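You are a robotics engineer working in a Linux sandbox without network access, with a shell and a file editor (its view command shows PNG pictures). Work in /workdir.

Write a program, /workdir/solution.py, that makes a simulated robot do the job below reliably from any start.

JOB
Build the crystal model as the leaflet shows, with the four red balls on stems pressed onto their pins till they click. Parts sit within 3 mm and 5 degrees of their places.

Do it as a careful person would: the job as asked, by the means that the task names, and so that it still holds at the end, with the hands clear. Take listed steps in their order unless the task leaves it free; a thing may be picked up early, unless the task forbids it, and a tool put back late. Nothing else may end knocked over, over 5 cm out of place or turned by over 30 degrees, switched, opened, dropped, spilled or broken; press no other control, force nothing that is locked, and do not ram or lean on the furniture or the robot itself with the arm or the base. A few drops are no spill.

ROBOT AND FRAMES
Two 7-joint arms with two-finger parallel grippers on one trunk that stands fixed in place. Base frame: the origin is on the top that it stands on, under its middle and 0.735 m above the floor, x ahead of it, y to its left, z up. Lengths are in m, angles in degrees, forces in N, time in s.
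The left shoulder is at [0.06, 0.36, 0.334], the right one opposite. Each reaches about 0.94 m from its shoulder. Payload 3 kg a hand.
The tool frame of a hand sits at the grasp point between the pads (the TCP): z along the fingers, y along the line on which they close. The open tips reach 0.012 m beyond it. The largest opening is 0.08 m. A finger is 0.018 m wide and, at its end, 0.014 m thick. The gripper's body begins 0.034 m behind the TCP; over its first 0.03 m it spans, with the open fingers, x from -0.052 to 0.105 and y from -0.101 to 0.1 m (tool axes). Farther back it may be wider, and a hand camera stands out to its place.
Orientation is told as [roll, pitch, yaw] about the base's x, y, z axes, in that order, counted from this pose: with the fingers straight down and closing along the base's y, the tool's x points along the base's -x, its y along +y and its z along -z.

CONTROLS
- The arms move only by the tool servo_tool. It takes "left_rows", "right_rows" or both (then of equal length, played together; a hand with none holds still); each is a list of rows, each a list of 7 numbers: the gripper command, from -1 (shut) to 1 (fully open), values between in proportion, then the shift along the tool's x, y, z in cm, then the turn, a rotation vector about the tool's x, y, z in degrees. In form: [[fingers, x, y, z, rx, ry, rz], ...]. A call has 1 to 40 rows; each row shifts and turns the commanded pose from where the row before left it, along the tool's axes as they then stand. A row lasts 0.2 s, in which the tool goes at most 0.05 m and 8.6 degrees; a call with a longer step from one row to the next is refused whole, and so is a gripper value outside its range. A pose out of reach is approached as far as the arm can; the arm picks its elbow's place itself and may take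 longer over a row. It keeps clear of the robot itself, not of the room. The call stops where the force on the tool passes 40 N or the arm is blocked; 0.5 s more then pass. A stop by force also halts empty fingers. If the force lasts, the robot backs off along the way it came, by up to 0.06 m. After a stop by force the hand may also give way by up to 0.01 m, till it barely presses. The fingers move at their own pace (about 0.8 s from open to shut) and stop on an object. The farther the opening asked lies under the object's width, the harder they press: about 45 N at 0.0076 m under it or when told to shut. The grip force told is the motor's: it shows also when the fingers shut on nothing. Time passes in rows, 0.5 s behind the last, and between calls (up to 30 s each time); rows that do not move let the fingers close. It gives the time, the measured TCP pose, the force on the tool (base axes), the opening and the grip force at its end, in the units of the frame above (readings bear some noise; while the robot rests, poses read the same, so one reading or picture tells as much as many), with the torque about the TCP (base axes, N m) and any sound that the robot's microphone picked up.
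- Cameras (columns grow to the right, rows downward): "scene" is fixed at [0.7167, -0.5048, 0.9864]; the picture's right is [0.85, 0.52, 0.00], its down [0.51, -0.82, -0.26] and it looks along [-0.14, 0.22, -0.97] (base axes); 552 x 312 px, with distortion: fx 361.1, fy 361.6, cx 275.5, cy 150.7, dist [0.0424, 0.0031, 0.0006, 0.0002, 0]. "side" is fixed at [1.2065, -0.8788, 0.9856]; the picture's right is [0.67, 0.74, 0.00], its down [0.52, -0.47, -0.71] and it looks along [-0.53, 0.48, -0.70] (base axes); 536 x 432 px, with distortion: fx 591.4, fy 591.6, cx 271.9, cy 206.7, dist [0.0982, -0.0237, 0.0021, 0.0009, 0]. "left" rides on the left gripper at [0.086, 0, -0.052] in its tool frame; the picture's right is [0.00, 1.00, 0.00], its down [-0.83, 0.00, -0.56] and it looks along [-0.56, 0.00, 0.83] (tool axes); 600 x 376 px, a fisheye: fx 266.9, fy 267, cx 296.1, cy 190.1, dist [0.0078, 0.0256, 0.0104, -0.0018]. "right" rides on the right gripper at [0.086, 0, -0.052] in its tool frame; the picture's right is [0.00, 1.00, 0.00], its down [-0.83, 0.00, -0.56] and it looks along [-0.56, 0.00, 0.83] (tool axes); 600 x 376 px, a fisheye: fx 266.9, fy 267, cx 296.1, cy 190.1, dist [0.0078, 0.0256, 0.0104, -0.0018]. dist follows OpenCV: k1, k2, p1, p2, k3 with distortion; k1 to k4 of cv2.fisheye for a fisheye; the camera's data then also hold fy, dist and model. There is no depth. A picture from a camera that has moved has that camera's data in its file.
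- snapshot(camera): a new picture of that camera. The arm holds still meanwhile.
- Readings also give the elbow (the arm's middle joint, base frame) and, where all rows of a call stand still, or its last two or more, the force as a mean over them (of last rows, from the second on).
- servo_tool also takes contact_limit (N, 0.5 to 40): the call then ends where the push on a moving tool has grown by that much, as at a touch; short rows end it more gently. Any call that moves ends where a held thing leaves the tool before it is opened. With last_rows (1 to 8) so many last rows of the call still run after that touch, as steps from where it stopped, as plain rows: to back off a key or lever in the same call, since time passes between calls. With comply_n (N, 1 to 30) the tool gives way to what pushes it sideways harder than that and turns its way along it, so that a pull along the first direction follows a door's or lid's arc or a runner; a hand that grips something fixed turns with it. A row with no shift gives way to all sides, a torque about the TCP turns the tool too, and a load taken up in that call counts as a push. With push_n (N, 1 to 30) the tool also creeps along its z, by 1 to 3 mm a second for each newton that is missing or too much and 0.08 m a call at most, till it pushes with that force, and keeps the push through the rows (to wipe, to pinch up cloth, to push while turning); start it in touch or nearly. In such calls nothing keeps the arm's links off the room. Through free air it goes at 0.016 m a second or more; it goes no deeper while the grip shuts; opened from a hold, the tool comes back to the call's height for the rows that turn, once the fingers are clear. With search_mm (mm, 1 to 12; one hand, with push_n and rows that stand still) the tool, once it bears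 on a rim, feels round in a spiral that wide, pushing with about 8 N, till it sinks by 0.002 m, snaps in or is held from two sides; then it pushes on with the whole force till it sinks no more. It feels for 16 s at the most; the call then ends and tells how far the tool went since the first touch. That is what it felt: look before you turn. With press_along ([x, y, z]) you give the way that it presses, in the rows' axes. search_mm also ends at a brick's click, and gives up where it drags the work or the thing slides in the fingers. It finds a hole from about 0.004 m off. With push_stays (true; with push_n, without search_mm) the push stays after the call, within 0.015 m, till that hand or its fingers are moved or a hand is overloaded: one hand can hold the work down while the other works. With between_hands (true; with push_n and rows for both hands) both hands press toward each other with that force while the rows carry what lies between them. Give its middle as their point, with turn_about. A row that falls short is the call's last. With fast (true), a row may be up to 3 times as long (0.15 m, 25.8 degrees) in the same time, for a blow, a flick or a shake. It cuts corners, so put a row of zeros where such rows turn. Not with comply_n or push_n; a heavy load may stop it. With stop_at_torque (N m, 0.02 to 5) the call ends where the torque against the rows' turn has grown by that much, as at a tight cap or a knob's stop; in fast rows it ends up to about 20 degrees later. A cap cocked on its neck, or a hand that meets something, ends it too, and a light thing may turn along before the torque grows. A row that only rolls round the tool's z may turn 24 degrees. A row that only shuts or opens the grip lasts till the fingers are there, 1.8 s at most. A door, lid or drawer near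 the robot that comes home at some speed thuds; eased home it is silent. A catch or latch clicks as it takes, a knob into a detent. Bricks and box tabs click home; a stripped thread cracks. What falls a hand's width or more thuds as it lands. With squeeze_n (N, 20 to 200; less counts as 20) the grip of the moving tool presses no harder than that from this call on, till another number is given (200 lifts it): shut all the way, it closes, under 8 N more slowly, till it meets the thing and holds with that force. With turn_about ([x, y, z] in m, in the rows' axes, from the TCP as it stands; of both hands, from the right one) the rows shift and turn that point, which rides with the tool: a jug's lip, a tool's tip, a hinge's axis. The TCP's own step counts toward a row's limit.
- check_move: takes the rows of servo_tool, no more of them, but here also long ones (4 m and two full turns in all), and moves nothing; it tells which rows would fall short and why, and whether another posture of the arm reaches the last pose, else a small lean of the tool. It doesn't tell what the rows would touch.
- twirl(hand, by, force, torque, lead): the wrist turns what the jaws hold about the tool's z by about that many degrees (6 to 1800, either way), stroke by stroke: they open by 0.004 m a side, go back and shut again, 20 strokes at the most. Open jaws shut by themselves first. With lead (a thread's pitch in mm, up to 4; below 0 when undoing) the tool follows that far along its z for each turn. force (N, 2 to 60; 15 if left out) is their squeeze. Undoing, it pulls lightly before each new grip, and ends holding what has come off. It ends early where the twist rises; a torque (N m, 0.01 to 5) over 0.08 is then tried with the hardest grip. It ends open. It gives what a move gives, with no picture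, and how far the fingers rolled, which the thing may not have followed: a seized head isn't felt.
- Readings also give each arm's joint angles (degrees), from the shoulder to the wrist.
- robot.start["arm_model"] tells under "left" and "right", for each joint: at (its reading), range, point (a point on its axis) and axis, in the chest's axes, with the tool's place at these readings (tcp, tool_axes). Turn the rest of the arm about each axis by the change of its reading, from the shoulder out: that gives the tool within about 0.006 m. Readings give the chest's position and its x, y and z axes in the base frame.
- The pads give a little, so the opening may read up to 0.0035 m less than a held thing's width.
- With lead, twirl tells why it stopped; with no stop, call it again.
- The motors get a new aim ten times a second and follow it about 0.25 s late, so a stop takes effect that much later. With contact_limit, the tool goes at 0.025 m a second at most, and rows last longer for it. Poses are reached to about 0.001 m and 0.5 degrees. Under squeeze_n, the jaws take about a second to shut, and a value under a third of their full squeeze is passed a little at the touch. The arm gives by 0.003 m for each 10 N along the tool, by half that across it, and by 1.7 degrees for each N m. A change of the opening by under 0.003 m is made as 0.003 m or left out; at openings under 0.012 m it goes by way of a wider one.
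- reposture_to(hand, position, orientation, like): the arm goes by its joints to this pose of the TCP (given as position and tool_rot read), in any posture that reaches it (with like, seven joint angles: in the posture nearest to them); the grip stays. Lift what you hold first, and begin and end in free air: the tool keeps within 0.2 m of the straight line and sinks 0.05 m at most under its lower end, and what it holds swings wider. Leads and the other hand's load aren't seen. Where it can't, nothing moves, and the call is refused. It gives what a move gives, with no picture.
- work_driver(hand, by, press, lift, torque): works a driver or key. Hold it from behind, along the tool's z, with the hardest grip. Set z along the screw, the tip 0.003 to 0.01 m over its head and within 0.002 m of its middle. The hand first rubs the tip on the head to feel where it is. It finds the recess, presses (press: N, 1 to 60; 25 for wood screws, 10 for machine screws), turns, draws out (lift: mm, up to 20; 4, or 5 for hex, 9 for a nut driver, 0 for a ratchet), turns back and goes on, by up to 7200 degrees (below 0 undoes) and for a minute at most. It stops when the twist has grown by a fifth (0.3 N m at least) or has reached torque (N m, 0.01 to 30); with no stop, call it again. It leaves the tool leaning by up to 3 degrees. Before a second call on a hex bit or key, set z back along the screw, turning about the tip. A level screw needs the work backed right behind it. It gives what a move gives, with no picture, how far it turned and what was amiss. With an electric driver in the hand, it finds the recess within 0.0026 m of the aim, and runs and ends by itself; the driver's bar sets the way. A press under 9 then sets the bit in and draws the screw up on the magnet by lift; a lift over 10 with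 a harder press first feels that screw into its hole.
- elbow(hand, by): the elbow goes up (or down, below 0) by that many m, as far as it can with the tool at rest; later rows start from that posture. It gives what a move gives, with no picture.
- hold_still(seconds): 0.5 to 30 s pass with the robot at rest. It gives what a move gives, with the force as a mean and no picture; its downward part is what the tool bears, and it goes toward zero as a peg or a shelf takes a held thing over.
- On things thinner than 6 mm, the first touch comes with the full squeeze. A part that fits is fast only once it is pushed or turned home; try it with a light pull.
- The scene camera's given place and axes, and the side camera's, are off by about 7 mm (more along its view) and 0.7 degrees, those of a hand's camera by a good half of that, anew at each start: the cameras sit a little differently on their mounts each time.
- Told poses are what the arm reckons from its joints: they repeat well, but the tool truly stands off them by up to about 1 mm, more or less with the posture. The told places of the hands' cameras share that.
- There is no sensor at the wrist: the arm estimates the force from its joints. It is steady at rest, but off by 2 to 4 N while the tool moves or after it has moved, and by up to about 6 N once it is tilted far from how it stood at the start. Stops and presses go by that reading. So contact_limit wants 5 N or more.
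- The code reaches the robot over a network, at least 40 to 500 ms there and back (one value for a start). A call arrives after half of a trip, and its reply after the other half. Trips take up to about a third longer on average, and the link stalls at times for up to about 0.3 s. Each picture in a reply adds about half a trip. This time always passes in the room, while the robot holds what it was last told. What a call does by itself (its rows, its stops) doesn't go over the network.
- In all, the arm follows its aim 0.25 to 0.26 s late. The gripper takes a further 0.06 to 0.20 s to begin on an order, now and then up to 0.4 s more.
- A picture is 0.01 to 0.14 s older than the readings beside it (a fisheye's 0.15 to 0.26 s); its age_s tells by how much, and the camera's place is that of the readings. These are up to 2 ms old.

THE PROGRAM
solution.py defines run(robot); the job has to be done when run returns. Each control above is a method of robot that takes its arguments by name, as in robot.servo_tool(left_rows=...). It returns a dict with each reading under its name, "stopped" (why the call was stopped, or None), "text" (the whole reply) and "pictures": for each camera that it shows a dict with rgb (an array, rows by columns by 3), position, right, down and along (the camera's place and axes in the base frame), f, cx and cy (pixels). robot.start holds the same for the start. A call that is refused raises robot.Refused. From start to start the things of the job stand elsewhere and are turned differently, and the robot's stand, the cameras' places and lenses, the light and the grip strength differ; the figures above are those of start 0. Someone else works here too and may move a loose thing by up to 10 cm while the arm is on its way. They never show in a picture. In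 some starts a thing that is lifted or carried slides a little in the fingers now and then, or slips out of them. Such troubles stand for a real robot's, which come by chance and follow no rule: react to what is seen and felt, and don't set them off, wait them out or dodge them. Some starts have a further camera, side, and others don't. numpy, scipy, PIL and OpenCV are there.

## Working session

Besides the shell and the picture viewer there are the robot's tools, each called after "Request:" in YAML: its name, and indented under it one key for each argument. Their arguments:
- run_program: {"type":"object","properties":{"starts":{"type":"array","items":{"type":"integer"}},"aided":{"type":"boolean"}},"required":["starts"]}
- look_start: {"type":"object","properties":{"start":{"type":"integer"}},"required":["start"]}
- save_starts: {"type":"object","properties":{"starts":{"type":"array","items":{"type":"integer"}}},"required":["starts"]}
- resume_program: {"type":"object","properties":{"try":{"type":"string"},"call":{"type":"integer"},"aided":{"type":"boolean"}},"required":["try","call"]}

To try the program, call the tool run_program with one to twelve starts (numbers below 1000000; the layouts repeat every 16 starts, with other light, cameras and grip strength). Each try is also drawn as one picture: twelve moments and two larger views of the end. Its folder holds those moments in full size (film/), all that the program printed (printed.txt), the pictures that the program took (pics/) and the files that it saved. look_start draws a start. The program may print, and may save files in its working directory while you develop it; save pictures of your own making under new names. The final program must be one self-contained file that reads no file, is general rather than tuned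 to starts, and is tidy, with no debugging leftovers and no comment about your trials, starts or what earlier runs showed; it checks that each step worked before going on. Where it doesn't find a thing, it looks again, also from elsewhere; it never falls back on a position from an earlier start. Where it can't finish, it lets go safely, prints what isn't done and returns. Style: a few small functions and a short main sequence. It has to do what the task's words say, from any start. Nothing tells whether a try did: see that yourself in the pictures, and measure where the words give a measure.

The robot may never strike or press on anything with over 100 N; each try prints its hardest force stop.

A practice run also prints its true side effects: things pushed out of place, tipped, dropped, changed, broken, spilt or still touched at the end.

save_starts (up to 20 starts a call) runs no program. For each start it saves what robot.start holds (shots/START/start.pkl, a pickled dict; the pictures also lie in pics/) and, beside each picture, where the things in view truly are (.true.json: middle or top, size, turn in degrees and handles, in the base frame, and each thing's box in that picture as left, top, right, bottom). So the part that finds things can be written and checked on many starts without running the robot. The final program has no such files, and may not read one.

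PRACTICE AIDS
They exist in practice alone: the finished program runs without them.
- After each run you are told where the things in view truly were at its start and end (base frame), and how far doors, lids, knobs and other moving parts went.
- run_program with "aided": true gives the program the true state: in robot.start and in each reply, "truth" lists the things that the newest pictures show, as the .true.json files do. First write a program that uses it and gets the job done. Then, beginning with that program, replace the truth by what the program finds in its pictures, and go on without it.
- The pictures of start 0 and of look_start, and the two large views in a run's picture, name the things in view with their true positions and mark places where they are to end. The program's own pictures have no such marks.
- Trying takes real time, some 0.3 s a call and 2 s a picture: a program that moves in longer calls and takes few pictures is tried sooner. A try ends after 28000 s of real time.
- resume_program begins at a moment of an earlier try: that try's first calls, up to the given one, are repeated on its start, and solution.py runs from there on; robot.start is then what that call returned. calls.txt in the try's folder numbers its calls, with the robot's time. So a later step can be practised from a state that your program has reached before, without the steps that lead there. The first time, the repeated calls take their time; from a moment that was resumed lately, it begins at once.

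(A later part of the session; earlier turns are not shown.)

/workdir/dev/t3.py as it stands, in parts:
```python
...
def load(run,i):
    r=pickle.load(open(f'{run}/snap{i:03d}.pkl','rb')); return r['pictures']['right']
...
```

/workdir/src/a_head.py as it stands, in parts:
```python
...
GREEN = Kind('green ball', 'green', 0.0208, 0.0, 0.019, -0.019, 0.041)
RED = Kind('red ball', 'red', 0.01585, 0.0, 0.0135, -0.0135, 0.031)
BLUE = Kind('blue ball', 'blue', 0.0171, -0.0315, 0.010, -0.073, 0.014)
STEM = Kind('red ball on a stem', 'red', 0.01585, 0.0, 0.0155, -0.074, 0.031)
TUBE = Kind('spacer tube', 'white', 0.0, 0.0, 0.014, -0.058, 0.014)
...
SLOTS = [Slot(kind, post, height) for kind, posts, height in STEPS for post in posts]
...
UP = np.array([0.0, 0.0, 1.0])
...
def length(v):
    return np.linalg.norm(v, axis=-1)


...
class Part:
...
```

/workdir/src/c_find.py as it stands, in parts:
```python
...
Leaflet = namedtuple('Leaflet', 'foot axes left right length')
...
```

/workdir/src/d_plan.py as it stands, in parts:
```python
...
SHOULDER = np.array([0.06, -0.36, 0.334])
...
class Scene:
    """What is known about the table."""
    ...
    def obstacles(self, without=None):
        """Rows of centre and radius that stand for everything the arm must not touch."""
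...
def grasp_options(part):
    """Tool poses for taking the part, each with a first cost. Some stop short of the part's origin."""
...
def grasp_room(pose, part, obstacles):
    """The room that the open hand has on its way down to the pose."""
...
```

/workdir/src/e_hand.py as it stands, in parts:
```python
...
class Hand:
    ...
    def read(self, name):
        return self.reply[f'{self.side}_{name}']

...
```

```bash
cd /workdir && cat src/d_plan.py src/e_hand.py src/z_dev.py dev/build.py
```

```text
# ---------------------------------------------------------------- the arm's shape, and planning

SHOULDER = np.array([0.06, -0.36, 0.334])
UPPER_ARM, FOREARM = 0.3266, 0.3928
LEAST_ROOM, AMPLE_ROOM = 0.003, 0.010
GRASP_PLAY, RELEASE_PLAY, HOVER = 0.016, 0.008, 0.06
TILTS = [(tilt, 0) for tilt in (0, 10, 20, 30, 35, 39, 42, 45, 50, 55, 60, 65, 70, 80, 90, 100, 110)]
ROLLS = [(0, roll) for roll in (-30, -20, -15, -10, 10, 15, 20, 30)]

# The hand's body, rear body, bracket, camera, strut, handle and last link as boxes: x, y and z limits in the tool frame.
HAND_BOXES = np.array([[-22, 22, -104, 104, -50, -34], [-30, 30, -104, 104, -105, -50], [-52, -20, -17, 17, -81, -43],
                       [76, 112, -14, 14, -82, -47], [25, 85, -8, 8, -96, -62], [-32, 32, -85, 0, -150, -110],
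                       [-44, 44, -44, 44, -260, -105]]) / 1000
FINGER_BOXES = np.array([[-10, 10, 0, 15, -8, 12], [-10, 10, 0, 26, -34, -8]]) / 1000
CAMERA_SEAT = np.array([0.086, 0, -0.052])
# Spheres of the wrist and forearm: from the wrist back along the forearm, along its hinge, toward the hand; radius.
ARM_SPHERES = np.array([[0, 0, 0, 56], [0, 75, 0, 56], [0, 10, 45, 56], [60, 92, 0, 35], [100, 86, 0, 35], [140, 80, 0, 35],
                        [180, 50, 0, 50], [220, 0, 0, 60], [270, 0, 0, 60], [320, 0, 0, 60]]) / 1000
OWN_BASE = np.array([[*SHOULDER[:2], z, 0.0985 if z < 0.14 else 0.07] for z in np.arange(0.01, 0.38, 0.02)])


@dataclass
class Scene:
    """What is known about the table."""
    plate: np.ndarray
    leaflet: Leaflet
    loose: list
    pegs: np.ndarray
    built: list = field(default_factory=list)
    tried_grasps: list = field(default_factory=list)

    def seated(self, slot):
        return Part(slot.kind, on_plate(self.plate, slot.post.x, slot.post.y, slot.height), UP)

    def obstacles(self, without=None):
        """Rows of centre and radius that stand for everything the arm must not touch."""
        side, card = np.linspace(-PLATE_HALF, PLATE_HALF, 11), self.leaflet
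        sideways, upward = np.meshgrid(np.arange(card.left, card.right, 0.018), np.arange(0, card.length, 0.018))
        rows = [OWN_BASE, sized(on_plate(self.plate, *np.meshgrid(side, side), PLATE_TOP), 0.001), sized(self.pegs, 0.004),
                sized(card.foot + sideways[..., None] * card.axes[0] + upward[..., None] * card.axes[1], 0.004)]
        for post in CENTRE + CORNERS + PINS:
            rows.append(sized(on_plate(self.plate, post.x, post.y, np.arange(post.tip - 0.002, PLATE_TOP, -0.006)), ROD_RADIUS))
        return np.vstack(rows + [self.part_spheres(without)])

    def part_spheres(self, without=None):
        parts = self.loose_but(without) + [self.seated(slot) for slot in self.built]
        return np.reshape([part.spheres() for part in parts], (-1, 4))

    def loose_but(self, part):
        return [other for other in self.loose if not part or length(other.middle() - part.middle()) > 0.008]


def azimuth(point):
    return np.degrees(np.arctan2(*(point[:2] - SHOULDER[:2])[::-1]))


def arm_shape(pose):
    """With the elbow up: the wrist's and forearm's spheres, the reach to spare, and the angles of joints 1, 3, 5, 7."""
    x, y, z = frame(pose).T
    turns = np.radians(np.unique(np.clip(pose[3] - azimuth(pose) + np.arange(-120, 121, 2), -100, 196)))[:, None]
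    links = -np.cos(turns) * x - np.sin(turns) * y
    wrists, hinges = pose[:3] - 0.207 * z - 0.088 * links, np.cross(links, z)
    spans, lines = length(wrists - SHOULDER), unit(wrists - SHOULDER)
    bend = np.arccos(np.clip((FOREARM ** 2 + spans ** 2 - UPPER_ARM ** 2) / (2 * FOREARM * spans), -1, 1))[:, None] + 0.212
    lefts = unit(np.cross(UP, lines))
    forearms = lines * np.cos(bend) - np.cross(lines, lefts) * np.sin(bend)
    facing = (hinges * lefts).sum(1)
    misfit = abs((forearms * hinges).sum(1)) + ((links * forearms).sum(1) < -0.3) + (facing < -0.3)
    k = (misfit - 0.02 * facing).argmin()
    centres = wrists[k] + ARM_SPHERES[:, :3] @ [-forearms[k], hinges[k], links[k]]
    spare = min(UPPER_ARM + FOREARM + 0.002 - spans[k], spans[k] - 0.213) if misfit[k] < 0.04 else -1
    twist = np.arctan2(np.cross(lefts[k], hinges[k]) @ forearms[k], facing[k])
    return sized(centres, ARM_SPHERES[:, 3]), spare, [azimuth(wrists[k]), 0, *np.degrees([twist, -turns[k, 0]])]


def room(pose, opening, obstacles, load=None, floor=TRAY_TOP):
    """The least distance that the hand, the arm and a carried part keep from the obstacles and from the reach's end."""
    spheres, spare, _ = arm_shape(pose)
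    if spare < 0:
        return spare
    if load:
        spheres = np.vstack([spheres, load.in_room(pose).spheres()])
    fingers = FINGER_BOXES + np.array([0, 0, 1, 1, 0, 0]) * opening / 2
    boxes = np.vstack([HAND_BOXES, fingers, fingers * [1, 1, -1, -1, 1, 1]]).reshape(-1, 3, 2)
    middles, halves, axes = boxes.mean(2), np.ptp(boxes, axis=2) / 2, frame(pose)
    local = (obstacles[:, None, :3] - pose[:3]) @ axes
    hand = length(np.maximum(abs(local - middles) - halves, 0)) - obstacles[:, 3:]
    arm = length(obstacles[:, None, :3] - spheres[:, :3]) - obstacles[:, 3:] - spheres[:, 3]
    lowest = min((pose[2] + middles @ axes[2] - halves @ abs(axes[2])).min(), (spheres[:, 2] - spheres[:, 3]).min())
    #DEV global PARTS; PARTS = np.array([spare, hand.min(), arm.min(), lowest - floor]) * 1000, np.unravel_index(hand.argmin(), hand.shape)[1], obstacles[hand.min(1).argmin()] * 1000  #DEV
    return min(spare, hand.min(), arm.min(), lowest - floor + 0.003)


def tightness(distance):
    """The cost of keeping only that distance."""
    return np.inf if distance < LEAST_ROOM else (400 * max(AMPLE_ROOM - distance, 0)) ** 2


def holding_upright(grip, place, yaw):
    """The tool pose that holds the gripped part upright with its origin at the place."""
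    x, y, z = DOWN @ grip.axis
    tilt, roll = (-np.arcsin(x), np.arctan2(y, z)) if z > 0 else (np.arcsin(x) + np.pi, np.arctan2(-y, -z))
    pose = np.r_[0, 0, 0, wrapped(yaw), np.degrees([tilt, roll])]
    return np.r_[place - frame(pose) @ grip.at, pose[3:]]


def entry_height(slot):
    """The height of a part's origin when its foot is just over the post's tip."""
    return slot.post.tip + 0.008 - slot.kind.foot


def plan_setting(scene, slot, grip, near_yaw):
    """The cost, the yaw and the height of the release for putting the gripped part on its post."""
    obstacles, place = scene.obstacles(), scene.seated(slot).at
    opening, threaded = slot.kind.width + RELEASE_PLAY, max(slot.height, slot.post.tip - 0.008)
    options = [(np.inf, 0.0, 0.0)]
    for yaw in np.degrees(scene.plate[2]) + np.arange(-90, 181, 15):
        def room_at(z):
            return room(holding_upright(grip, np.r_[place[:2], z], yaw), opening, obstacles)

        least = room_at(threaded)
        if least >= LEAST_ROOM:
            least = min(least, *map(room_at, np.linspace(threaded, 0.2 - slot.kind.foot, 7)[1:]))
            release = threaded
            while release > slot.height and room_at(max(release - 0.005, slot.height)) >= min(least, 0.007):
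                release = max(release - 0.005, slot.height)
            options.append((tightness(least) + 30 * (release - slot.height) + 0.004 * abs(yaw - near_yaw) + 0.01 * abs(yaw - 60), yaw, release))
    return min(options)


def grasp_options(part):
    """Tool poses for taking the part, each with a first cost. Some stop short of the part's origin."""
    outward, standing = azimuth(part.at), part.axis[2] == 1
    heading = outward if standing else np.degrees(np.arctan2(part.axis[1], part.axis[0]))
    leaning = Rotation.from_euler('ZY', [heading, np.degrees(np.arccos(part.axis[2]))], degrees=True)
    grips = np.array([(yaw, *lean) for yaw in range(0, 360, 15) for lean in TILTS + (ROLLS if part.kind is STEM else [])])
    for (_, *lean), turn in zip(grips, (leaning * Rotation.from_euler('ZYX', grips, degrees=True)).as_matrix()):
        yaw, tilt, roll = np.degrees(np.arctan2([turn[1, 0], -turn[2, 0], turn[2, 1]], [turn[0, 0], length(turn[2, 1:]), turn[2, 2]]))
        pose = np.r_[part.at, wrapped(yaw), tilt, roll]
        if -91 < pose[3] - outward < 186 and -31 < tilt < 71 and abs(roll) < 35:
            ahead = frame(pose) @ [0.42 if standing else 0, 0, 0.91]
            remoteness = 10 * abs(length(part.at[:2] - SHOULDER[:2]) - 0.5)
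            awkwardness = np.abs([*lean, tilt, roll]) @ [0.05, 0.1, 0.05, 0.1] + 0.002 * abs(pose[3] - 45)
            for short, cost in ((0, 0), (0.003, 2), (0.006, 6), (0.009, 13)):
                yield remoteness + awkwardness + cost, pose - np.r_[short * ahead, 0, 0, 0]


def grasp_room(pose, part, obstacles):
    """The room that the open hand has on its way down to the pose."""
    opening, floor = part.kind.width + GRASP_PLAY, TRAY_TOP * ((part.spheres() @ [0, 0, 1, -1]).min() > TRAY_TOP / 2 - 0.003)
    least = 1
    for lift in (0, 0.015, 0.035, HOVER, 0.1, 0.15):
        if least >= LEAST_ROOM:
            least = min(least, room(at_height(pose, pose[2] + lift), opening, obstacles, floor=floor))
    return least


def plan_grasps(scene, slot):
    """Yields a loose part for the slot and the pose to take it in, the best first. Grips that don't suit the slot come last."""
    parts = [part for part in scene.loose if part.kind is slot.kind]
    parts += [part.flipped() for part in parts if part.axis[2] < 0.9 and part.kind is not STEM]
    options = [(cost, part, pose) for part in parts for cost, pose in grasp_options(part)]
    queue = sorted((cost, order, False) for order, (cost, _, _) in enumerate(options))
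    obstacles, settings = {part: scene.obstacles(part) for part in parts}, {}
    while queue:
        cost, order, checked = heapq.heappop(queue)
        _, part, pose = options[order]
        if checked:
            log('  plan', slot.kind.name, part.at * 1000, pose[3:], 'short', length(part.at - pose[:3]) * 1000, 'cost', cost, 'room', 1000 * grasp_room(pose, part, obstacles[part]), part.axis if part.axis[2] < 1 else '')  #DEV
            yield part, pose
            continue
        cost += tightness(grasp_room(pose, part, obstacles[part]))
        if np.isfinite(cost):
            grip = part.in_tool(pose)
            key = tuple(np.round(np.r_[grip.at * 10, grip.axis], 2))
            if key not in settings:
                settings[key] = min(plan_setting(scene, slot, grip, 45)[0], 40)
            repeats = sum(length(pose[:3] - other[:3]) < 0.002 and length(pose[3:] - other[3:]) < 20 for other in scene.tried_grasps)
            heapq.heappush(queue, (cost + settings[key] + 8 * repeats, order, True))


def plan_parking(scene, grip):
    """A pose that stands the gripped part between two pegs. A ball may be left leaning where there is no room for more."""
    obstacles, options = scene.obstacles(), []
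    spots = [(a + b)[:2] / 2 for a, b in itertools.combinations(scene.pegs, 2) if 0.06 < length(a - b) < 0.11]
    for spot in spots:
        if (length(obstacles[:, :2] - spot) - obstacles[:, 3]).min() > max(grip.kind.radius, TUBE_RADIUS) + 0.004:
            place = np.r_[spot, TRAY_TOP - grip.kind.foot]
            for yaw, share in itertools.product(azimuth(place) + np.arange(-90, 181, 30), np.arange(1, 0.2, -0.08)):
                upright = holding_upright(grip, place, yaw)
                pose = upright * [1, 1, 1, 1, share, share]
                if share == 1 or grip.kind in (GREEN, RED):
                    cost = 0.3 * length(pose - upright) + 30 * abs(length(spot - SHOULDER[:2]) - 0.5) + 30 * abs(spot[1] - scene.plate[1])
                    options.append((cost, np.r_[place - frame(pose) @ grip.at, pose[3:]]))
    best = (np.inf, None)
    for cost, pose in sorted(options, key=lambda option: option[0]):
        if cost < best[0]:
            cost += tightness(grasp_room(pose, grip.in_room(pose), obstacles))
            best = (cost, pose) if cost < best[0] else best
    if best[1] is None:
        raise Setback(f'there is no room to put the {grip.kind.name} down')
    log('  ! parking', best[0], best[1][:3] * 1000, best[1][3:], grip.in_room(best[1]).axis)  #DEV
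    return best[1]


def turning_place(pose):
    """The pose moved to a distance from the shoulder at which the hand can turn freely."""
    out = pose[:2] - SHOULDER[:2]
    return np.r_[SHOULDER[:2] + unit(out) * np.clip(length(out), 0.36, 0.72), pose[2:]]


def route(scene, start, goal, opening, load=None, lowest=0.21):
    """Poses that lead up from the start, across by the clearest way and down to the goal."""
    obstacles, options = scene.obstacles(), []
    for height in lowest + np.arange(0, 0.16, 0.03):
        first, second, third, last = (at_height(pose, height) for pose in (start, turning_place(start), turning_place(goal), goal))
        halfway = (second + third) / 2
        for way in ([first, second, third, last], [first, second, np.r_[halfway[:4], 20, 0], third, last]):
            rooms = np.array([room(pose, opening, obstacles, load) for pose in waypoints(way, 0.025, 12)])
            options.append((np.square(np.clip(0.018 - rooms, 0, 0.03)).sum() + 2e-4 * height, len(options), way))
            if rooms.min() > 0.018:
                return way + [goal]
    log('    route', min(options)[0] * 1e6, min(options)[1])  #DEV
    return min(options)[2] + [goal]


# ---------------------------------------------------------------- moving and looking

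TOUCH = 9


class Hand:
    """One arm. Rows count from the pose it was last told to take, so that aim is kept track of."""

    def __init__(self, robot, side, helper=None):
        self.robot, self.side, self.helper, self.reply = robot, side, helper, robot.start
        self.aim, self.opening, self.mount = self.pose, 0.08, np.zeros(6)
        self.grip, self.heard = None, ''

    def read(self, name):
        return self.reply[f'{self.side}_{name}']

    @property
    def pose(self):
        roll, tilt, yaw = self.read('tool_rot')
        return np.array([*self.read('position'), wrapped(yaw), tilt, roll])

    @property
    def holding(self):
        return self.opening == 0 and self.read('finger_gap') > 0.008

    @property
    def clicked(self):
        return 'snap' in self.heard or 'click' in self.heard

    def call(self, control, **arguments):
        try:
            reply = getattr(self.robot, control)(**arguments)
        except self.robot.Refused as refusal:
            raise Setback(f'{control} was refused ({refusal})') from None
        self.heard += str(reply.get('heard') or '')
        return reply

    def rows(self, poses):
        fingers = self.opening / 0.04 - 1
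        return [[fingers, *(100 * (b[:3] - a[:3]) @ frame(a)).tolist(),
                 *Rotation.from_matrix(frame(a).T @ frame(b)).as_rotvec(degrees=True).tolist()]
                for a, b in zip(poses, poses[1:])]

    def play(self, poses, **options):
        """Follows the poses and comes to rest. Tells whether it got to the last one."""
        rows = self.rows(poses + [poses[-1]] * 2)
        for first in range(0, len(rows), 40):
            self.reply = self.call('servo_tool', **{f'{self.side}_rows': rows[first:first + 40]}, **options)
            if self.reply['stopped']:
                break
        miss = self.pose - poses[-1]
        arrived = not self.reply['stopped'] and length(miss[:3]) < 0.004 and length(miss[3:]) < 2
        self.aim = poses[-1] + miss / 2 if arrived else self.pose
        if not arrived or self.reply.get('heard'): log('    move', poses[-1][:3] * 1000, poses[-1][3:], 'miss', miss[:3] * 1000, miss[3:], str(self.reply['stopped'])[:60], self.reply.get('heard'), self.read('ft_force'), self.read('joint angles'))  #DEV
        return arrived

    def move(self, *way, step=0.04):
        if not self.play(waypoints([self.aim, *way], step, 8)):
            raise Setback(f"the arm did not get where it was sent ({self.reply['stopped'] or 'out of reach'})")

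    def feel(self, goal):
        """Goes slowly to the goal, or until it touches something."""
        self.play(waypoints([self.aim, goal], 0.005, 2), contact_limit=TOUCH)

    def push_down(self, depth):
        """Lowers the aim by that much, whether or not the hand can follow."""
        goal = at_height(self.aim, self.aim[2] - depth)
        self.play(waypoints([self.aim, goal], 0.001, 1))
        if not self.reply['stopped']:
            self.aim = goal

    def reaches(self, *way):
        reply = self.call('check_move', **{f'{self.side}_rows': self.rows(waypoints([self.aim, *way], 0.2, 45))})
        if f'{self.side} hand would fall short' in reply: log('    short:', reply[f'{self.side} hand would fall short'][:150])  #DEV
        return f'{self.side} hand would fall short' not in reply

    def set_fingers(self, opening):
        self.opening = opening
        self.play([self.aim] * 2)

    def finger_spheres(self):
        side, pose = self.read('finger_gap') / 2, self.pose
        local = [(0, sign * (side + out), z) for sign in (-1, 1) for out, z in ((0.01, 0.004), (0.012, -0.008), (0.02, -0.025))]
        return sized(pose[:3] + np.array(local) @ frame(pose).T, 0.012)

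    def elbow_drift(self):
        """By how many degrees joints 3 and 7 differ from the posture that the plan reckons with."""
        return abs(np.array(self.read('joint angles'))[2::4] - arm_shape(self.aim)[2][1::2])

    def raise_elbow(self):
        """Brings the elbow back to straight above the arm's line. The hand must be in free air."""
        for _ in range(3):
            if self.elbow_drift().max() < 4:
                return
            before = self.elbow_drift(), self.reply['t']  #DEV
            joints = np.array(self.read('joint angles'))
            joints[::2] = arm_shape(self.aim)[2]
            try:
                self.reply = self.call('reposture_to', hand=self.side, position=self.aim[:3].tolist(),
                                       orientation=self.aim[:2:-1].tolist(), like=joints.tolist())
            except Setback:
                log('    ! reposture refused')  #DEV
                self.reply = self.call('elbow', hand=self.side, by=0.3)
            self.aim = self.pose
            log('    elbow', before[0], self.elbow_drift(), self.reply['t'] - before[1])  #DEV

    def look(self):
        return View(self.call('snapshot', camera=self.side)['pictures'][self.side], self.mount)


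import time as _time
_LOG, _SHOTS, _T0 = open('log.txt', 'w'), [], _time.time()
def log(*a):
    def f(x):
        if isinstance(x, (np.ndarray, list)) and len(x) and not isinstance(x[0], str): return '[' + ' '.join('%.1f' % v if abs(v) >= 1 or v == 0 else '%.2f' % v for v in np.ravel(x)) + ']'
        return '%.3g' % x if isinstance(x, float) else str(x)
    _LOG.write(' '.join(map(f, a)) + '\n'); _LOG.flush()
def draw(view, tag, outline, again=False):
    if not (again and _SHOTS):
        _SHOTS.append(cv2.resize(view.picture['rgb'][..., ::-1], None, fx=2, fy=2, interpolation=cv2.INTER_CUBIC)); log('      #%d' % len(_SHOTS), tag)
        if len(_SHOTS) > 1: _SHOTS[-2] = None
    im = _SHOTS[-1]
    for pts, _, seen, _ in outline:
        for p in view.pixel(pts)[seen]: cv2.circle(im, tuple(np.round((p * 2 + 0.5) * 8).astype(int).tolist()), 8, (255, 0, 255), -1, cv2.LINE_AA, 3)
    cv2.imwrite('o%03d.jpg' % len(_SHOTS), im)
def finish():
    log('real time', _time.time() - _T0, 'cpu', _time.process_time()); print('\n' * 25)
import glob,sys,re
final=len(sys.argv)>1 and sys.argv[1]=='final'
s=''.join(open(f).read() for f in sorted(glob.glob('/workdir/src/*.py')) if not(final and 'z_dev' in f))
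if final: s=''.join(l for l in s.splitlines(True) if '#DEV' not in l).rstrip()+'\n'
open('/workdir/solution.py','w').write(s); compile(s,'solution.py','exec'); print(len(s.splitlines()),'lines')
```

```bash
cd /workdir && awk '/^== 13/,/^== 14/' runs/014_start53/log.txt | cut -c1-260; echo ------; awk '/^== 9/,/^== 10/' runs/014_start57/log.txt | cut -c1-220; ls runs/014_start53 | head -20
```

```text
== 13 spacer tube Post(x=0.055, y=-0.055, tip=0.17) t 558
  ! setback: no spacer tube is where the hand can take it
    elbow [68.5 36.4] [27.2 6.8] 3.9
    elbow [27.2 6.8] [1.7 0.18] 1.7
plate [549.6 -240.5] 0.0253 0.626
    filled 0.337
   green ball [856.0 -377.2 26.8] [-0.01 0.01 1.00]
   green ball [864.1 -305.8 26.1] [-0.01 0.01 1.00]
   green ball [935.7 -313.5 26.3] [-0.01 0.00 1.00]
   green ball [928.2 -385.4 25.8] [-0.01 0.01 1.00]
     red 1.25 0.156
   red ball [800.2 -226.2 20.5] [-0.00 -0.00 1.00]
   tube [169.0 -361.0 80.0] [1.4] 0.781
   tube [426.0 -67.0 80.0] [1.1] 0.264
  ! survey 13 6 False
  plan spacer tube [168.3 -360.9 66.0] [-1.8 70.0 -0.00] short 8.19 cost 32.3 room 3.55 [0.00 0.00 1.00]
    drift [2.2 0.65]
    hover [0.56 0.92 0.00] share 0.922 q [1.2 6.2 -2.2 161.3 0.60 82.4 0.10]
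      #44 hover
    shut [-0.24 -0.10 8.7] [-0.10 -1.1 1.5]
    grip [-0.53 0.62 8.7] axis [-0.05 0.59 -0.14] share 0.672 gap 12.7
      #45 grip
  setting 1.9 -15 0.118
    route 102 4
    grip [-0.99 0.66 8.9] axis [0.08 -0.43 0.20] share 0.688 gap 12.7
      #46 grip
    plate [0.56 0.01] -0.0458 share 0.889
    miss [0.30 -0.53 -10.8] [-0.07 0.24 0.40]
    move [612.6 -298.3 123.0] [-15.0 69.7 0.60] miss [0.60 0.33 49.1] [-0.53 -0.14 -0.40] stopped in row 16 (right hand): the force on the tool change None [0.80 -1.9 2.5] [-0.40 63.6 -0.90 50.0 19.9 133.8 18.5]
    down to 168 of 118 [0.80 -1.9 2.5]
    grip [-0.89 0.64 9.2] axis [0.03 -0.71 0.08] share 0.656 gap 12.7
      #47 grip
    plate [0.23 -0.14] -0.0841 share 0.933
    miss [-1.3 -0.08 -0.50] [0.73 0.54 0.97]
    move [611.6 -298.3 122.9] [-15.0 70.4 0.87] miss [1.5 -0.02 2.5] [0.37 0.06 0.13] stopped in row 26 (right hand): the force on the tool change None [2.2 -1.0 2.6] [-0.80 69.9 0.0 45.8 19.2 132.6 18.0]
    down to 122 of 118 [2.2 -1.0 2.6]
    filled 0.815
== 14 red ball Post(x=0.0, y=0.0, tip=0.1645) t 652
------
== 9 red ball on a stem Post(x=0.0, y=-0.055, tip=0.034) t 501
  plan red ball on a stem [209.9 -191.6 82.0] [33.3 50.0 0.00] short 0 cost 11.8 room 35.5 
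    elbow [6.4 0.53] [6.4 0.45] 0.9
    elbow [6.4 0.45] [6.4 0.45] 0.8
    elbow [6.4 0.45] [6.4 0.45] 0.8
    drift [2.2 0.87]
    hover [0.83 0.97 -0.01] share 1 q [40.3 -0.40 2.2 154.3 7.2 75.9 4.0]
      #33 hover
    shut [-0.20 -0.39 -0.07] [0.0 2.3 -2.0]
    grip [-0.63 0.38 0.34] axis [-0.00 0.0 -0.00] share 0.958 gap 29
      #34 grip
  setting 4.42 -89.7 0.096
    grip [-0.88 -0.25 -0.27] axis [-0.00 -0.00 -0.00] share 0.896 gap 29
      #35 grip
    plate [-0.42 -0.52] -0.0932 share 0.826
    miss [-0.67 -1.5 -1.1] [-0.65 -0.20 -0.20]
    grip [-1.1 -0.24 -0.21] axis [-0.00 0.00 -0.00] share 0.896 gap 29
      #36 grip
    plate [0.47 -0.59] 0.0551 share 0.913
    miss [-0.25 -1.6 1.0] [0.15 0.10 0.10]
    move [549.8 -294.0 97.7] [-89.7 50.0 0.10] miss [0.45 0.08 12.1] [-0.15 -0.20 0.00] stopped in row 3 (right hand): the force on the tool changed None [0.10 -0.30 1.8] [14.5 22.6 -20.9 130.3 69.6 64.0 31.1]
    down to 109 of 96 [0.10 -0.30 1.8]
    grip [-1.2 0.09 0.07] axis [-0.00 0.00 -0.00] share 0.896 gap 29
      #37 grip
    plate [0.32 0.11] 0.0178 share 0.882
    miss [-0.06 1.2 0.65] [0.15 0.10 0.10]
    move [549.8 -292.6 98.0] [-89.7 50.0 0.10] miss [0.66 0.46 11.9] [-0.15 -0.20 0.00] stopped in row 3 (right hand): the force on the tool changed None [0.90 1.3 1.5] [14.4 22.5 -20.7 130.3 69.7 63.8 31.1]
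    down to 109 of 96 [0.90 1.3 1.5]
  ! side [-2.6 -3.5 -1.4] axis [3.8 0.28 4.5] share 0.74
      #38 side
      #39 side
      #40 side
    elbow [16.3 3.6] [0.20 0.05] 1.4
  setting inf 0 0
  ! parking 6.05 [355.6 -255.4 82.9] [109.6 49.3 9.3] [0.00 -0.00 1.00]
  ! setback: the red ball on a stem has to be gripped another way
    elbow [68.3 36.1] [27.3 6.3] 4
    elbow [27.3 6.3] [0.80 0.34] 1.6
plate [549.4 -239.4] 0.16 0.739
    filled 0.271
   green ball [860.1 -313.4 26.0] [-0.01 0.01 1.00]
   green ball [865.1 -385.2 26.4] [-0.00 0.01 1.00]
   green ball [932.4 -308.3 25.6] [-0.01 -0.00 1.00]
   green ball [937.3 -380.3 25.8] [-0.01 0.00 1.00]
   red ball on a stem [354.6 -256.5 81.9] [0.0 0.0 1.0]
     red 1.91 0.318
   red ball [711.4 -251.6 20.4] [-0.01 -0.01 1.00]
   tube [356.0 -342.0 80.0] [3.1] 0.752
   tube [311.0 -323.0 80.0] [2.5] 0.802
   tube [221.0 -284.0 80.0] [2.0] 0.831
   tube [177.0 -264.0 80.0] [1.7] 0.734
   tube [412.0 -65.0 80.0] [0.96] 0.285
  ! survey 9 10 False
  plan red ball on a stem [354.6 -256.5 82.0] [49.4 -0.0 0.0] short 0 cost 4.74 room 11.5 
    elbow [5.3 2.1] [0.20 0.03] 1
    drift [0.20 0.03]
    hover [-0.10 0.51 -0.01] share 0.95 q [19.2 -17.5 0.20 171.9 0.10 25.6 -30.0]
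      #41 hover
    shut [0.51 -0.46 0.41] [1.7 -0.60 1.3]
    grip [0.38 0.57 0.22] axis [0.42 -0.19 -0.00] share 0.857 gap 30.1
      #42 grip
  setting 3.74 45.2 0.096
    grip [0.69 0.97 0.07] axis [-0.02 -0.01 -0.00] share 0.798 gap 30.1
      #43 grip
    plate [-0.28 0.29] 0.0397 share 0.878
    miss [-0.65 -0.17 0.76] [-0.24 -0.10 -0.20]
    grip [0.23 0.75 0.29] axis [0.27 0.02 0.00] share 0.845 gap 30.1
      #44 grip
    plate [0.32 0.62] -0.0292 share 0.927
    miss [0.36 0.19 -1.2] [-0.24 -0.12 -0.03]
    move [550.3 -293.8 97.3] [45.2 0.18 0.67] miss [-0.56 0.31 0.32] [-0.16 -0.18 -0.17] stopped in row 6 (right hand): the force on the tool changed None [0.10 0.0 2.9] [12.9 16.0 -4.8 138.3 4.0 26.1 -40.3]
    down to 97.3 of 96 [0.10 0.0 2.9]
    press 95.6 97.5 [-0.80 0.10 7.1] None
    press 93.6 97.4 [-0.60 0.50 11.2] None
    move [549.7 -293.5 91.6] [45.0 0.0 0.50] miss [1.2 0.20 5.7] [0.0 -0.20 0.0] None None [-2.0 0.50 15.7] [12.7 16.2 -4.7 138.1 4.2 26.0 -40.6]
    press 91.6 97.3 [-2.0 0.50 15.7] None
    move [549.7 -293.5 89.6] [45.0 0.0 0.50] miss [1.0 0.0 6.8] [0.0 -0.40 0.0] None snap [-3.0 0.40 18.9] [12.6 16.3 -4.5 138.2 4.5 25.6 -40.8]
    press 89.6 96.4 [-3.0 0.40 18.9] snap
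    filled 0.973
== 10 spacer tube Post(x=-0.055, y=0.055, tip=0.17) t 695
calls.txt
film
film.png
log.txt
o001.jpg
o002.jpg
o003.jpg
o004.jpg
o005.jpg
o006.jpg
o007.jpg
o008.jpg
o009.jpg
o010.jpg
o011.jpg
o012.jpg
o013.jpg
o014.jpg
o015.jpg
o016.jpg
```

```bash
cd /workdir && awk '/^== 9/,/^== 10/' runs/014_start47/log.txt | cut -c1-220; echo; awk '/^== 13/,/^== 14/' runs/014_start55/log.txt | cut -c1-260
```

```text
== 9 red ball on a stem Post(x=0.0, y=-0.055, tip=0.034) t 544
  plan red ball on a stem [212.0 -281.0 82.0] [42.5 50.0 0.0] short 0 cost 12.3 room 39.7 
    drift [2.5 0.74]
    hover [0.35 0.23 -0.01] share 0.979 q [31.9 -8.1 2.5 163.8 -6.4 74.2 -3.9]
      #34 hover
    shut [-0.23 0.16 0.52] [0.10 -0.70 -1.9]
    grip [-0.30 0.78 -0.07] axis [0.00 0.0 0.00] share 0.938 gap 29.8
      #35 grip
  setting 4.98 -90 0.096
    grip [0.64 0.46 1.4] axis [0.00 0.00 0.00] share 0.917 gap 29.4
      #36 grip
    plate [-0.68 0.42] -0.03 share 0.858
    miss [0.29 -0.13 -1.4] [-0.06 0.40 -0.50]
    grip [0.46 0.72 1.3] axis [0.00 -0.00 0.00] share 0.917 gap 29.4
      #37 grip
    plate [0.80 -1.3] 0.0647 share 0.871
    miss [0.79 -1.5 0.39] [0.24 -0.10 -0.10]
    move [550.2 -295.8 97.5] [-90.0 50.1 0.10] miss [-0.19 0.42 10.8] [0.26 0.10 -0.00] stopped in row 4 (right hand): the force on the tool changed None [-2.1 1.8 -2.9] [9.4 22.3 -16.1 130.3 68.3 62.9 31.1]
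    down to 108 of 96 [-2.1 1.8 -2.9]
    grip [0.14 0.66 1.5] axis [0.00 0.0 0.00] share 0.875 gap 29.4
      #38 grip
    plate [-0.05 -0.10] -0.052 share 0.857
    miss [-0.05 1.7 0.45] [-0.26 -0.10 -0.10]
    move [550.1 -294.4 97.8] [-90.0 50.1 0.10] miss [-0.35 -0.25 9.6] [-0.24 0.10 -0.10] stopped in row 4 (right hand): the force on the tool changed None [-2.3 1.4 -2.4] [9.3 22.3 -15.8 130.5 68.7 62.5 31.2]
    down to 107 of 96 [-2.3 1.4 -2.4]
  ! side [-1.1 1.8 3.4] axis [-0.40 -0.00 -0.48] share 0.819
      #39 side
      #40 side
      #41 side
    elbow [12.7 3.3] [2.3 0.94] 1.6
  setting 4.25 -90 0.096
    grip [0.59 0.44 0.98] axis [0.00 -0.00 0.00] share 0.896 gap 29.3
      #42 grip
    plate [-0.74 1.2] 0.0766 share 0.85
    miss [-0.68 1.5 -0.42] [0.22 -0.00 0.32]
    grip [0.50 0.65 1.0] axis [0.00 0.0 0.00] share 0.917 gap 29.3
      #43 grip
    plate [0.71 -1.0] -0.0497 share 0.855
    miss [1.3 -2.2 1.5] [0.22 -0.00 0.32]
    move [550.2 -295.6 97.3] [-90.0 50.1 -0.88] miss [-0.47 0.47 0.93] [0.28 0.30 0.18] stopped in row 6 (right hand): the force on the tool changed None [-0.80 0.0 -1.9] [-1.3 23.3 -5.0 129.6 65.2 60.0 31.8]
    down to 97.9 of 96 [-0.80 0.0 -1.9]
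    press 96.2 98 [-1.8 0.20 3.3] None
    press 94.2 97.9 [-3.5 0.50 9.4] None
    move [549.7 -295.1 92.2] [-89.7 50.4 -0.70] miss [0.50 -0.30 5.6] [-0.30 0.30 -0.40] None None [-4.2 0.70 12.2] [-1.4 23.6 -5.0 129.3 65.1 60.4 32.0]
    press 92.2 97.8 [-4.2 0.70 12.2] None
    move [549.7 -295.1 90.2] [-89.7 50.4 -0.70] miss [0.70 -0.60 6.8] [-0.40 0.20 -0.50] None snap [-4.5 0.90 15.4] [-1.5 23.7 -5.0 129.3 65.1 60.4 32.0]
    press 90.2 97 [-4.5 0.90 15.4] snap
    filled 1
== 10 spacer tube Post(x=-0.055, y=0.055, tip=0.17) t 663

== 13 spacer tube Post(x=0.055, y=-0.055, tip=0.17) t 590
  plan spacer tube [168.7 -321.1 66.0] [15.2 70.0 0.00] short 2.73 cost 19.1 room 4.68 [0.00 0.00 1.00]
    short: row 3, 4 (row 3: the arm would meet the robot's body; short by 0.018 m and 0.0 degrees; no clear posture reaches the last pose from here; it does with
  plan spacer tube [168.7 -321.1 66.0] [15.2 65.0 0.00] short 2.73 cost 19.3 room 4.16 [0.00 0.00 1.00]
    short: row 3, 4 (row 3: the arm would meet the robot's body; short by 0.021 m and 0.0 degrees; no clear posture reaches the last pose from here; it does with
  plan spacer tube [168.7 -321.1 66.0] [15.2 60.0 0.00] short 2.73 cost 19.6 room 3.76 [0.00 0.00 1.00]
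    short: row 3, 4 (row 3: the arm would meet the robot's body; short by 0.023 m and 0.0 degrees; no clear posture reaches the last pose from here; it does with
  plan spacer tube [168.7 -321.1 66.0] [15.2 65.0 0.00] short 5.46 cost 19.6 room 6.65 [0.00 0.00 1.00]
    drift [4.0 0.24]
    hover [-0.35 0.01 -0.00] share 0.766 q [13.0 2.4 4.0 163.3 1.5 79.4 0.80]
      #44 hover
    shut [0.67 -0.47 5.7] [-1.5 -3.6 -0.50]
    grip [-0.43 0.31 6.0] axis [0.09 0.67 0.19] share 0.734 gap 12.8
      #45 grip
  setting 1.52 0.041 0.118
    route 105 4
    grip [-0.32 0.51 6.8] axis [-0.02 -0.72 -0.05] share 0.797 gap 12.8
      #46 grip
    plate [0.15 -0.13] -0.181 share 0.98
    miss [0.85 -0.04 -11.9] [-0.56 0.75 -0.51]
    down to 120 of 118 [0.10 -3.2 0.0]
    filled 0.8
== 14 red ball Post(x=0.0, y=0.0, tip=0.1645) t 633
```

```bash
cd /workdir && ls dev shots | head -120; cat dev/lib.py; cat dev/t11.py
```

```text
dev:
anom.py
build.py
cam0.py
common.py
drop_test.py
e1.py
e2.py
e3.py
e4.py
e5.py
h5.py
lib.py
lowgrip.py
m1.py
m2.py
m3.py
mont.py
park_test.py
t1.py
t10.py
t11.py
t12.py
t13.py
t2.py
t2b.py
t3.py
t4.py
t5.py
t6.py
t7.py
t8.py
t9.py

shots:
0
1
10
11
12
13
14
15
2
3
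4
5
6
7
8
9
import pickle,sys,time,os,glob,json
os.chdir('/workdir/tmp')
exec(''.join(open(f).read() for f in sorted(glob.glob('/workdir/src/*.py'))))
_LOG=sys.stdout
np.set_printoptions(suppress=True,linewidth=200)
def pic(f):
    j=json.load(open(f[:-4]+'.json')); j={k:(np.array(v) if isinstance(v,list) else v) for k,v in j.items()}
    j['rgb']=cv2.imread(f)[...,::-1].copy(); return j
def pics(run): return [pic(f) for f in sorted(glob.glob(f'/workdir/runs/{run}/pics/*_right.png'),key=lambda f:int(f.split('/')[-1].split('_')[0]))][1:]
def calibrated(run):
    P=pics(run); f=f'cal_{run}.pkl'
    if not os.path.exists(f): pickle.dump(calibrate([View(p,np.zeros(6)) for p in P[:10]]),open(f,'wb'))
    m=pickle.load(open(f,'rb')); return [View(p,m) for p in P],m
def crop(view,outline,centre,half,scale,name):
    c=np.round(view.pixel(centre)).astype(int); x0,y0=max(c[0]-half,0),max(c[1]-half,0)
    im=cv2.resize(view.picture['rgb'][y0:y0+2*half,x0:x0+2*half,::-1],None,fx=scale,fy=scale,interpolation=cv2.INTER_CUBIC)
    for pts,_,seen,_ in outline:
        for p in view.pixel(pts)[seen]: cv2.circle(im,tuple(np.round(((p-[x0,y0]+0.5)*scale-0.5)*8).astype(int).tolist()),8,(255,0,255),-1,cv2.LINE_AA,3)
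    if name: cv2.imwrite(name,im)
    return im
exec(open('/workdir/dev/lib.py').read())
K={k.name:k for k in(GREEN,RED,BLUE,STEM,TUBE)}
for s in sys.argv[1:]:
    print('=====',s)
    P,L,pp,p0=pickle.load(open(f'fallen{s}.pkl','rb'))
    sc=Scene(P,Leaflet(*L),[Part(K[n],a,x) for n,a,x in pp],np.array([(*a[:2],0.016) for n,a in p0]))
    for slot in SLOTS:
        t=time.time()
        try: part,pose=next(plan_grasps(sc,slot))
        except StopIteration: print('NONE',slot); sc.built.append(slot); continue
        sc.loose=sc.loose_but(part); g=part.in_tool(pose)
        c,yaw,rel=plan_setting(sc,slot,g,pose[3])
        if part.axis[2]<1 or not np.isfinite(c): log('      set',c,yaw,rel*1000,'tilt',holding_upright(g,np.zeros(3),0)[4:],'t',time.time()-t)
        if not np.isfinite(c):
            try: plan_parking(sc,g)
            except Setback as e: print(e)
        sc.built.append(slot)
```

```bash
cd /workdir && cat > dev/t14.py <<'E'
exec(open('/workdir/dev/lib.py').read())
for s in range(16):
    f=glob.glob(f'/workdir/shots/{s}/pics/*.true.json')
    T={}
    for g in f:
        j=json.load(open(g))
        L=j if isinstance(j,list) else j.get('things',j)
        for t in (L if isinstance(L,list) else L.values()):
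            T[(t.get('name'),tuple(t.get('middle',t.get('top'))))]=t
    if s==0: print(list(T.values())[0])
    near=sorted([(round(float(length(np.array(k[1][:2])-SHOULDER[:2])),3),k[0][:14],np.round(k[1][:2],3).tolist()) for k in T])
    print(s,near[:3],'| far',near[-1])
E
python3 dev/t14.py; for s in 46 47 48 49 50 51 52 53 54 55 56 57; do python3 - <<E
import pickle,numpy as np
P,L,pp=pickle.load(open('/workdir/runs/014_start$s/scene.pkl','rb'))
d=sorted((round(float(np.linalg.norm(a[:2]-[.06,-.36])),3),n[:10],np.round(a[:2],3).tolist()) for n,a in pp)
print($s,$s%16,d[:2],d[-1])
E
done
```

```text
46 14 [(0.194, 'spacer tub', [0.22, -0.251]), (0.238, 'spacer tub', [0.269, -0.247])] (0.89, 'green ball', [0.947, -0.291])
47 15 [(0.146, 'spacer tub', [0.206, -0.36]), (0.171, 'red ball o', [0.212, -0.281])] (0.897, 'green ball', [0.956, -0.346])
48 0 [(0.174, 'spacer tub', [0.209, -0.27]), (0.219, 'spacer tub', [0.258, -0.266])] (0.851, 'green ball', [0.902, -0.237])
49 1 [(0.131, 'spacer tub', [0.186, -0.326]), (0.162, 'red ball o', [0.175, -0.246])] (0.843, 'green ball', [0.901, -0.3])
50 2 [(0.127, 'spacer tub', [0.187, -0.35]), (0.129, 'red ball o', [0.157, -0.275])] (0.878, 'green ball', [0.933, -0.265])
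51 3 [(0.149, 'spacer tub', [0.171, -0.261]), (0.182, 'spacer tub', [0.219, -0.272])] (0.87, 'green ball', [0.916, -0.204])
52 4 [(0.16, 'spacer tub', [0.204, -0.292]), (0.202, 'spacer tub', [0.253, -0.298])] (0.87, 'green ball', [0.925, -0.27])
53 5 [(0.108, 'spacer tub', [0.168, -0.361]), (0.135, 'red ball o', [0.169, -0.281])] (0.877, 'green ball', [0.936, -0.314])
54 6 [(0.155, 'red ball o', [0.191, -0.278]), (0.167, 'spacer tub', [0.227, -0.35])] (0.868, 'green ball', [0.928, -0.323])
55 7 [(0.115, 'spacer tub', [0.169, -0.321]), (0.161, 'spacer tub', [0.218, -0.326])] (0.889, 'green ball', [0.939, -0.229])
56 8 [(0.195, 'spacer tub', [0.219, -0.246]), (0.239, 'spacer tub', [0.268, -0.241])] (0.874, 'green ball', [0.933, -0.319])
57 9 [(0.151, 'spacer tub', [0.176, -0.264]), (0.178, 'spacer tub', [0.221, -0.283])] (0.878, 'green ball', [0.937, -0.38])Traceback (most recent call last):
  File "/workdir/dev/t14.py", line 9, in <module>
    T[(t.get('name'),tuple(t.get('middle',t.get('top'))))]=t
                     ~~~~~^^^^^^^^^^^^^^^^^^^^^^^^^^^^^^
TypeError: 'NoneType' object is not iterable
```

```bash
cd /workdir && for d in runs/*_start*; do if [ -f $d/scene.pkl ]; then python3 - <<E 2>/dev/null
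import pickle,numpy as np
r=pickle.load(open('$d/scene.pkl','rb'))
P,L,pp=r
s=int('$d'.split('start')[1])
d=sorted((round(float(np.linalg.norm(a[:2]-[.06,-.36])),3),n[:10],np.round(a[:2],3).tolist()) for n,a in pp)
print(s%16,'$d',d[:1],d[-1])
E
fi; done | sort -n; cat runs/014_start53/printed.txt | head; python3 -c "
import json;j=json.load(open('/workdir/shots/5/pics/000_scene.true.json'));print(json.dumps(j)[:1800])"
```

```text
0 runs/011_start16 [(0.174, 'spacer tub', [0.21, -0.271])] (0.851, 'green ball', [0.902, -0.239])
0 runs/014_start48 [(0.174, 'spacer tub', [0.209, -0.27])] (0.851, 'green ball', [0.902, -0.237])
1 runs/011_start17 [(0.13, 'spacer tub', [0.186, -0.327])] (0.844, 'green ball', [0.901, -0.296])
1 runs/014_start49 [(0.131, 'spacer tub', [0.186, -0.326])] (0.843, 'green ball', [0.901, -0.3])
2 runs/011_start18 [(0.128, 'spacer tub', [0.188, -0.349])] (0.877, 'green ball', [0.931, -0.265])
2 runs/014_start50 [(0.127, 'spacer tub', [0.187, -0.35])] (0.878, 'green ball', [0.933, -0.265])
3 runs/011_start19 [(0.149, 'spacer tub', [0.172, -0.262])] (0.869, 'green ball', [0.915, -0.205])
3 runs/014_start51 [(0.149, 'spacer tub', [0.171, -0.261])] (0.87, 'green ball', [0.916, -0.204])
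4 runs/011_start20 [(0.16, 'spacer tub', [0.204, -0.291])] (0.869, 'green ball', [0.924, -0.266])
4 runs/014_start52 [(0.16, 'spacer tub', [0.204, -0.292])] (0.87, 'green ball', [0.925, -0.27])
5 runs/011_start21 [(0.108, 'spacer tub', [0.168, -0.36])] (0.877, 'green ball', [0.936, -0.313])
5 runs/014_start53 [(0.108, 'spacer tub', [0.168, -0.361])] (0.877, 'green ball', [0.936, -0.314])
6 runs/011_start22 [(0.155, 'red ball o', [0.191, -0.277])] (0.868, 'green ball', [0.927, -0.324])
6 runs/014_start54 [(0.155, 'red ball o', [0.191, -0.278])] (0.868, 'green ball', [0.928, -0.323])
7 runs/011_start23 [(0.115, 'spacer tub', [0.168, -0.322])] (0.888, 'green ball', [0.939, -0.23])
7 runs/014_start55 [(0.115, 'spacer tub', [0.169, -0.321])] (0.889, 'green ball', [0.939, -0.229])
8 runs/012_start40 [(0.197, 'spacer tub', [0.219, -0.245])] (0.874, 'green ball', [0.933, -0.318])
8 runs/014_start56 [(0.195, 'spacer tub', [0.219, -0.246])] (0.874, 'green ball', [0.933, -0.319])
9 runs/012_start41 [(0.152, 'spacer tub', [0.176, -0.263])] (0.878, 'green ball', [0.938, -0.382])
9 runs/014_start57 [(0.151, 'spacer tub', [0.176, -0.264])] (0.878, 'green ball', [0.937, -0.38])
10 runs/012_start42 [(0.141, 'spacer tub', [0.172, -0.274])] (0.858, 'green ball', [0.918, -0.363])
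11 runs/012_start43 [(0.152, 'spacer tub', [0.2, -0.3])] (0.877, 'green ball', [0.934, -0.296])
12 runs/013_start44 [(0.156, 'spacer tub', [0.193, -0.278])] (0.886, 'green ball', [0.945, -0.319])
13 runs/013_start45 [(0.178, 'spacer tub', [0.213, -0.269])] (0.848, 'green ball', [0.908, -0.374])
14 runs/011_start30 [(0.194, 'spacer tub', [0.22, -0.25])] (0.89, 'green ball', [0.947, -0.29])
14 runs/014_start46 [(0.194, 'spacer tub', [0.22, -0.251])] (0.89, 'green ball', [0.947, -0.291])
15 runs/011_start31 [(0.146, 'spacer tub', [0.206, -0.361])] (0.898, 'green ball', [0.958, -0.346])
15 runs/014_start47 [(0.146, 'spacer tub', [0.206, -0.36])] (0.897, 'green ball', [0.956, -0.346])
Starting afresh, since no spacer tube is where the hand can take it.









{"time_s": 0.0, "things": [{"name": "strontium ball", "centre": [0.713, -0.361, 0.027], "size": [0.041, 0.041, 0.038], "yaw": -6.0, "tilt": 0, "foot_top_z": [0.008, 0.046], "box": [233, 200, 244, 212]}, {"name": "spacer tube", "centre": [0.168, -0.361, 0.044], "size": [0.014, 0.014, 0.072], "yaw": 1.0, "tilt": 0, "foot_top_z": [0.008, 0.08], "box": [373, 120, 382, 132]}, {"name": "strontium ball", "centre": [0.721, -0.29, 0.027], "size": [0.041, 0.041, 0.038], "yaw": -6.0, "tilt": 0, "foot_top_z": [0.008, 0.046], "box": [241, 220, 254, 233]}, {"name": "strontium ball", "centre": [0.785, -0.369, 0.027], "size": [0.041, 0.041, 0.038], "yaw": -6.0, "tilt": 0, "foot_top_z": [0.008, 0.046], "box": [212, 209, 225, 221]}, {"name": "spacer tube", "centre": [0.217, -0.36, 0.044], "size": [0.014, 0.014, 0.072], "yaw": 1.0, "tilt": 0, "foot_top_z": [0.008, 0.08], "box": [362, 128, 370, 138]}, {"name": "strontium ball", "centre": [0.793, -0.297, 0.027], "size": [0.041, 0.041, 0.038], "yaw": -6.0, "tilt": 0, "foot_top_z": [0.008, 0.046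], "box": [220, 229, 234, 242]}, {"name": "strontium ball", "centre": [0.856, -0.377, 0.027], "size": [0.041, 0.041, 0.038], "yaw": -6.0, "tilt": 0, "foot_top_z": [0.008, 0.046], "box": [192, 218, 205, 231]}, {"name": "spacer tube", "centre": [0.315, -0.358, 0.044], "size": [0.014, 0.014, 0.072], "yaw": 1.0, "tilt": 0, "foot_top_z": [0.008, 0.08], "box": [339, 142, 345, 152]}, {"name": "strontium ball", "centre": [0.864, -0.305, 0.027], "size": [0.041, 0.041, 0.038], "yaw": -6.0, "tilt": 0, "foot_top_z": [0.008, 0.046], "box": [199, 239, 213, 252]}, {"name": "strontium ball", "centre": [0.928, -0.384, 0.027], "size": [0.041, 0.041, 0.038], "yaw": -6.0, "tilt": 0, "foot_top_z": [0.008, 0.046], "box": [170, 227, 183, 241]}, {"name": "spacer tube", "centr
```

```bash
cd /workdir && cat > dev/t14.py <<'E'
src=''.join(open(f).read() for f in sorted(__import__('glob').glob('/workdir/src/*.py')))
exec(open('/workdir/dev/lib.py').read())
exec(src.replace('#DEV global','global')); _LOG=sys.stdout
K={k.name:k for k in(GREEN,RED,BLUE,STEM,TUBE)}
P,L,pp=pickle.load(open('/workdir/runs/014_start53/scene.pkl','rb'))
pegs=np.array([(*a[:2],0.016) for n,a in pp])
tube=min((a for n,a in pp),key=lambda a:length(a[:2]-SHOULDER[:2])); print(tube)
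for dx in (0,-0.005,-0.01):
  part=Part(TUBE,tube+[dx,0,0],UP)
  sc=Scene(P,Leaflet(*L),[part],pegs); sc.built=SLOTS[:13]
  ob=sc.obstacles(part)
  res=[]
  for c,pose in grasp_options(part):
    r=grasp_room(pose,part,ob); res.append((r,c,pose,PARTS))
  res.sort(key=lambda r:-r[0])
  print(dx)
  for r,c,pose,pa in res[:12]: print('%.1f %.1f'%(r*1000,c),np.round(pose[:3]*1000,1),np.round(pose[3:]),np.round(pa[0],1),pa[1],np.round(pa[2]))
E
python3 dev/t14.py
```

```text
[ 0.16819109 -0.36074807  0.06599995]Traceback (most recent call last):
  File "/workdir/dev/t14.py", line 14, in <module>
    r=grasp_room(pose,part,ob); res.append((r,c,pose,PARTS))
                                                     ^^^^^
NameError: name 'PARTS' is not defined
```

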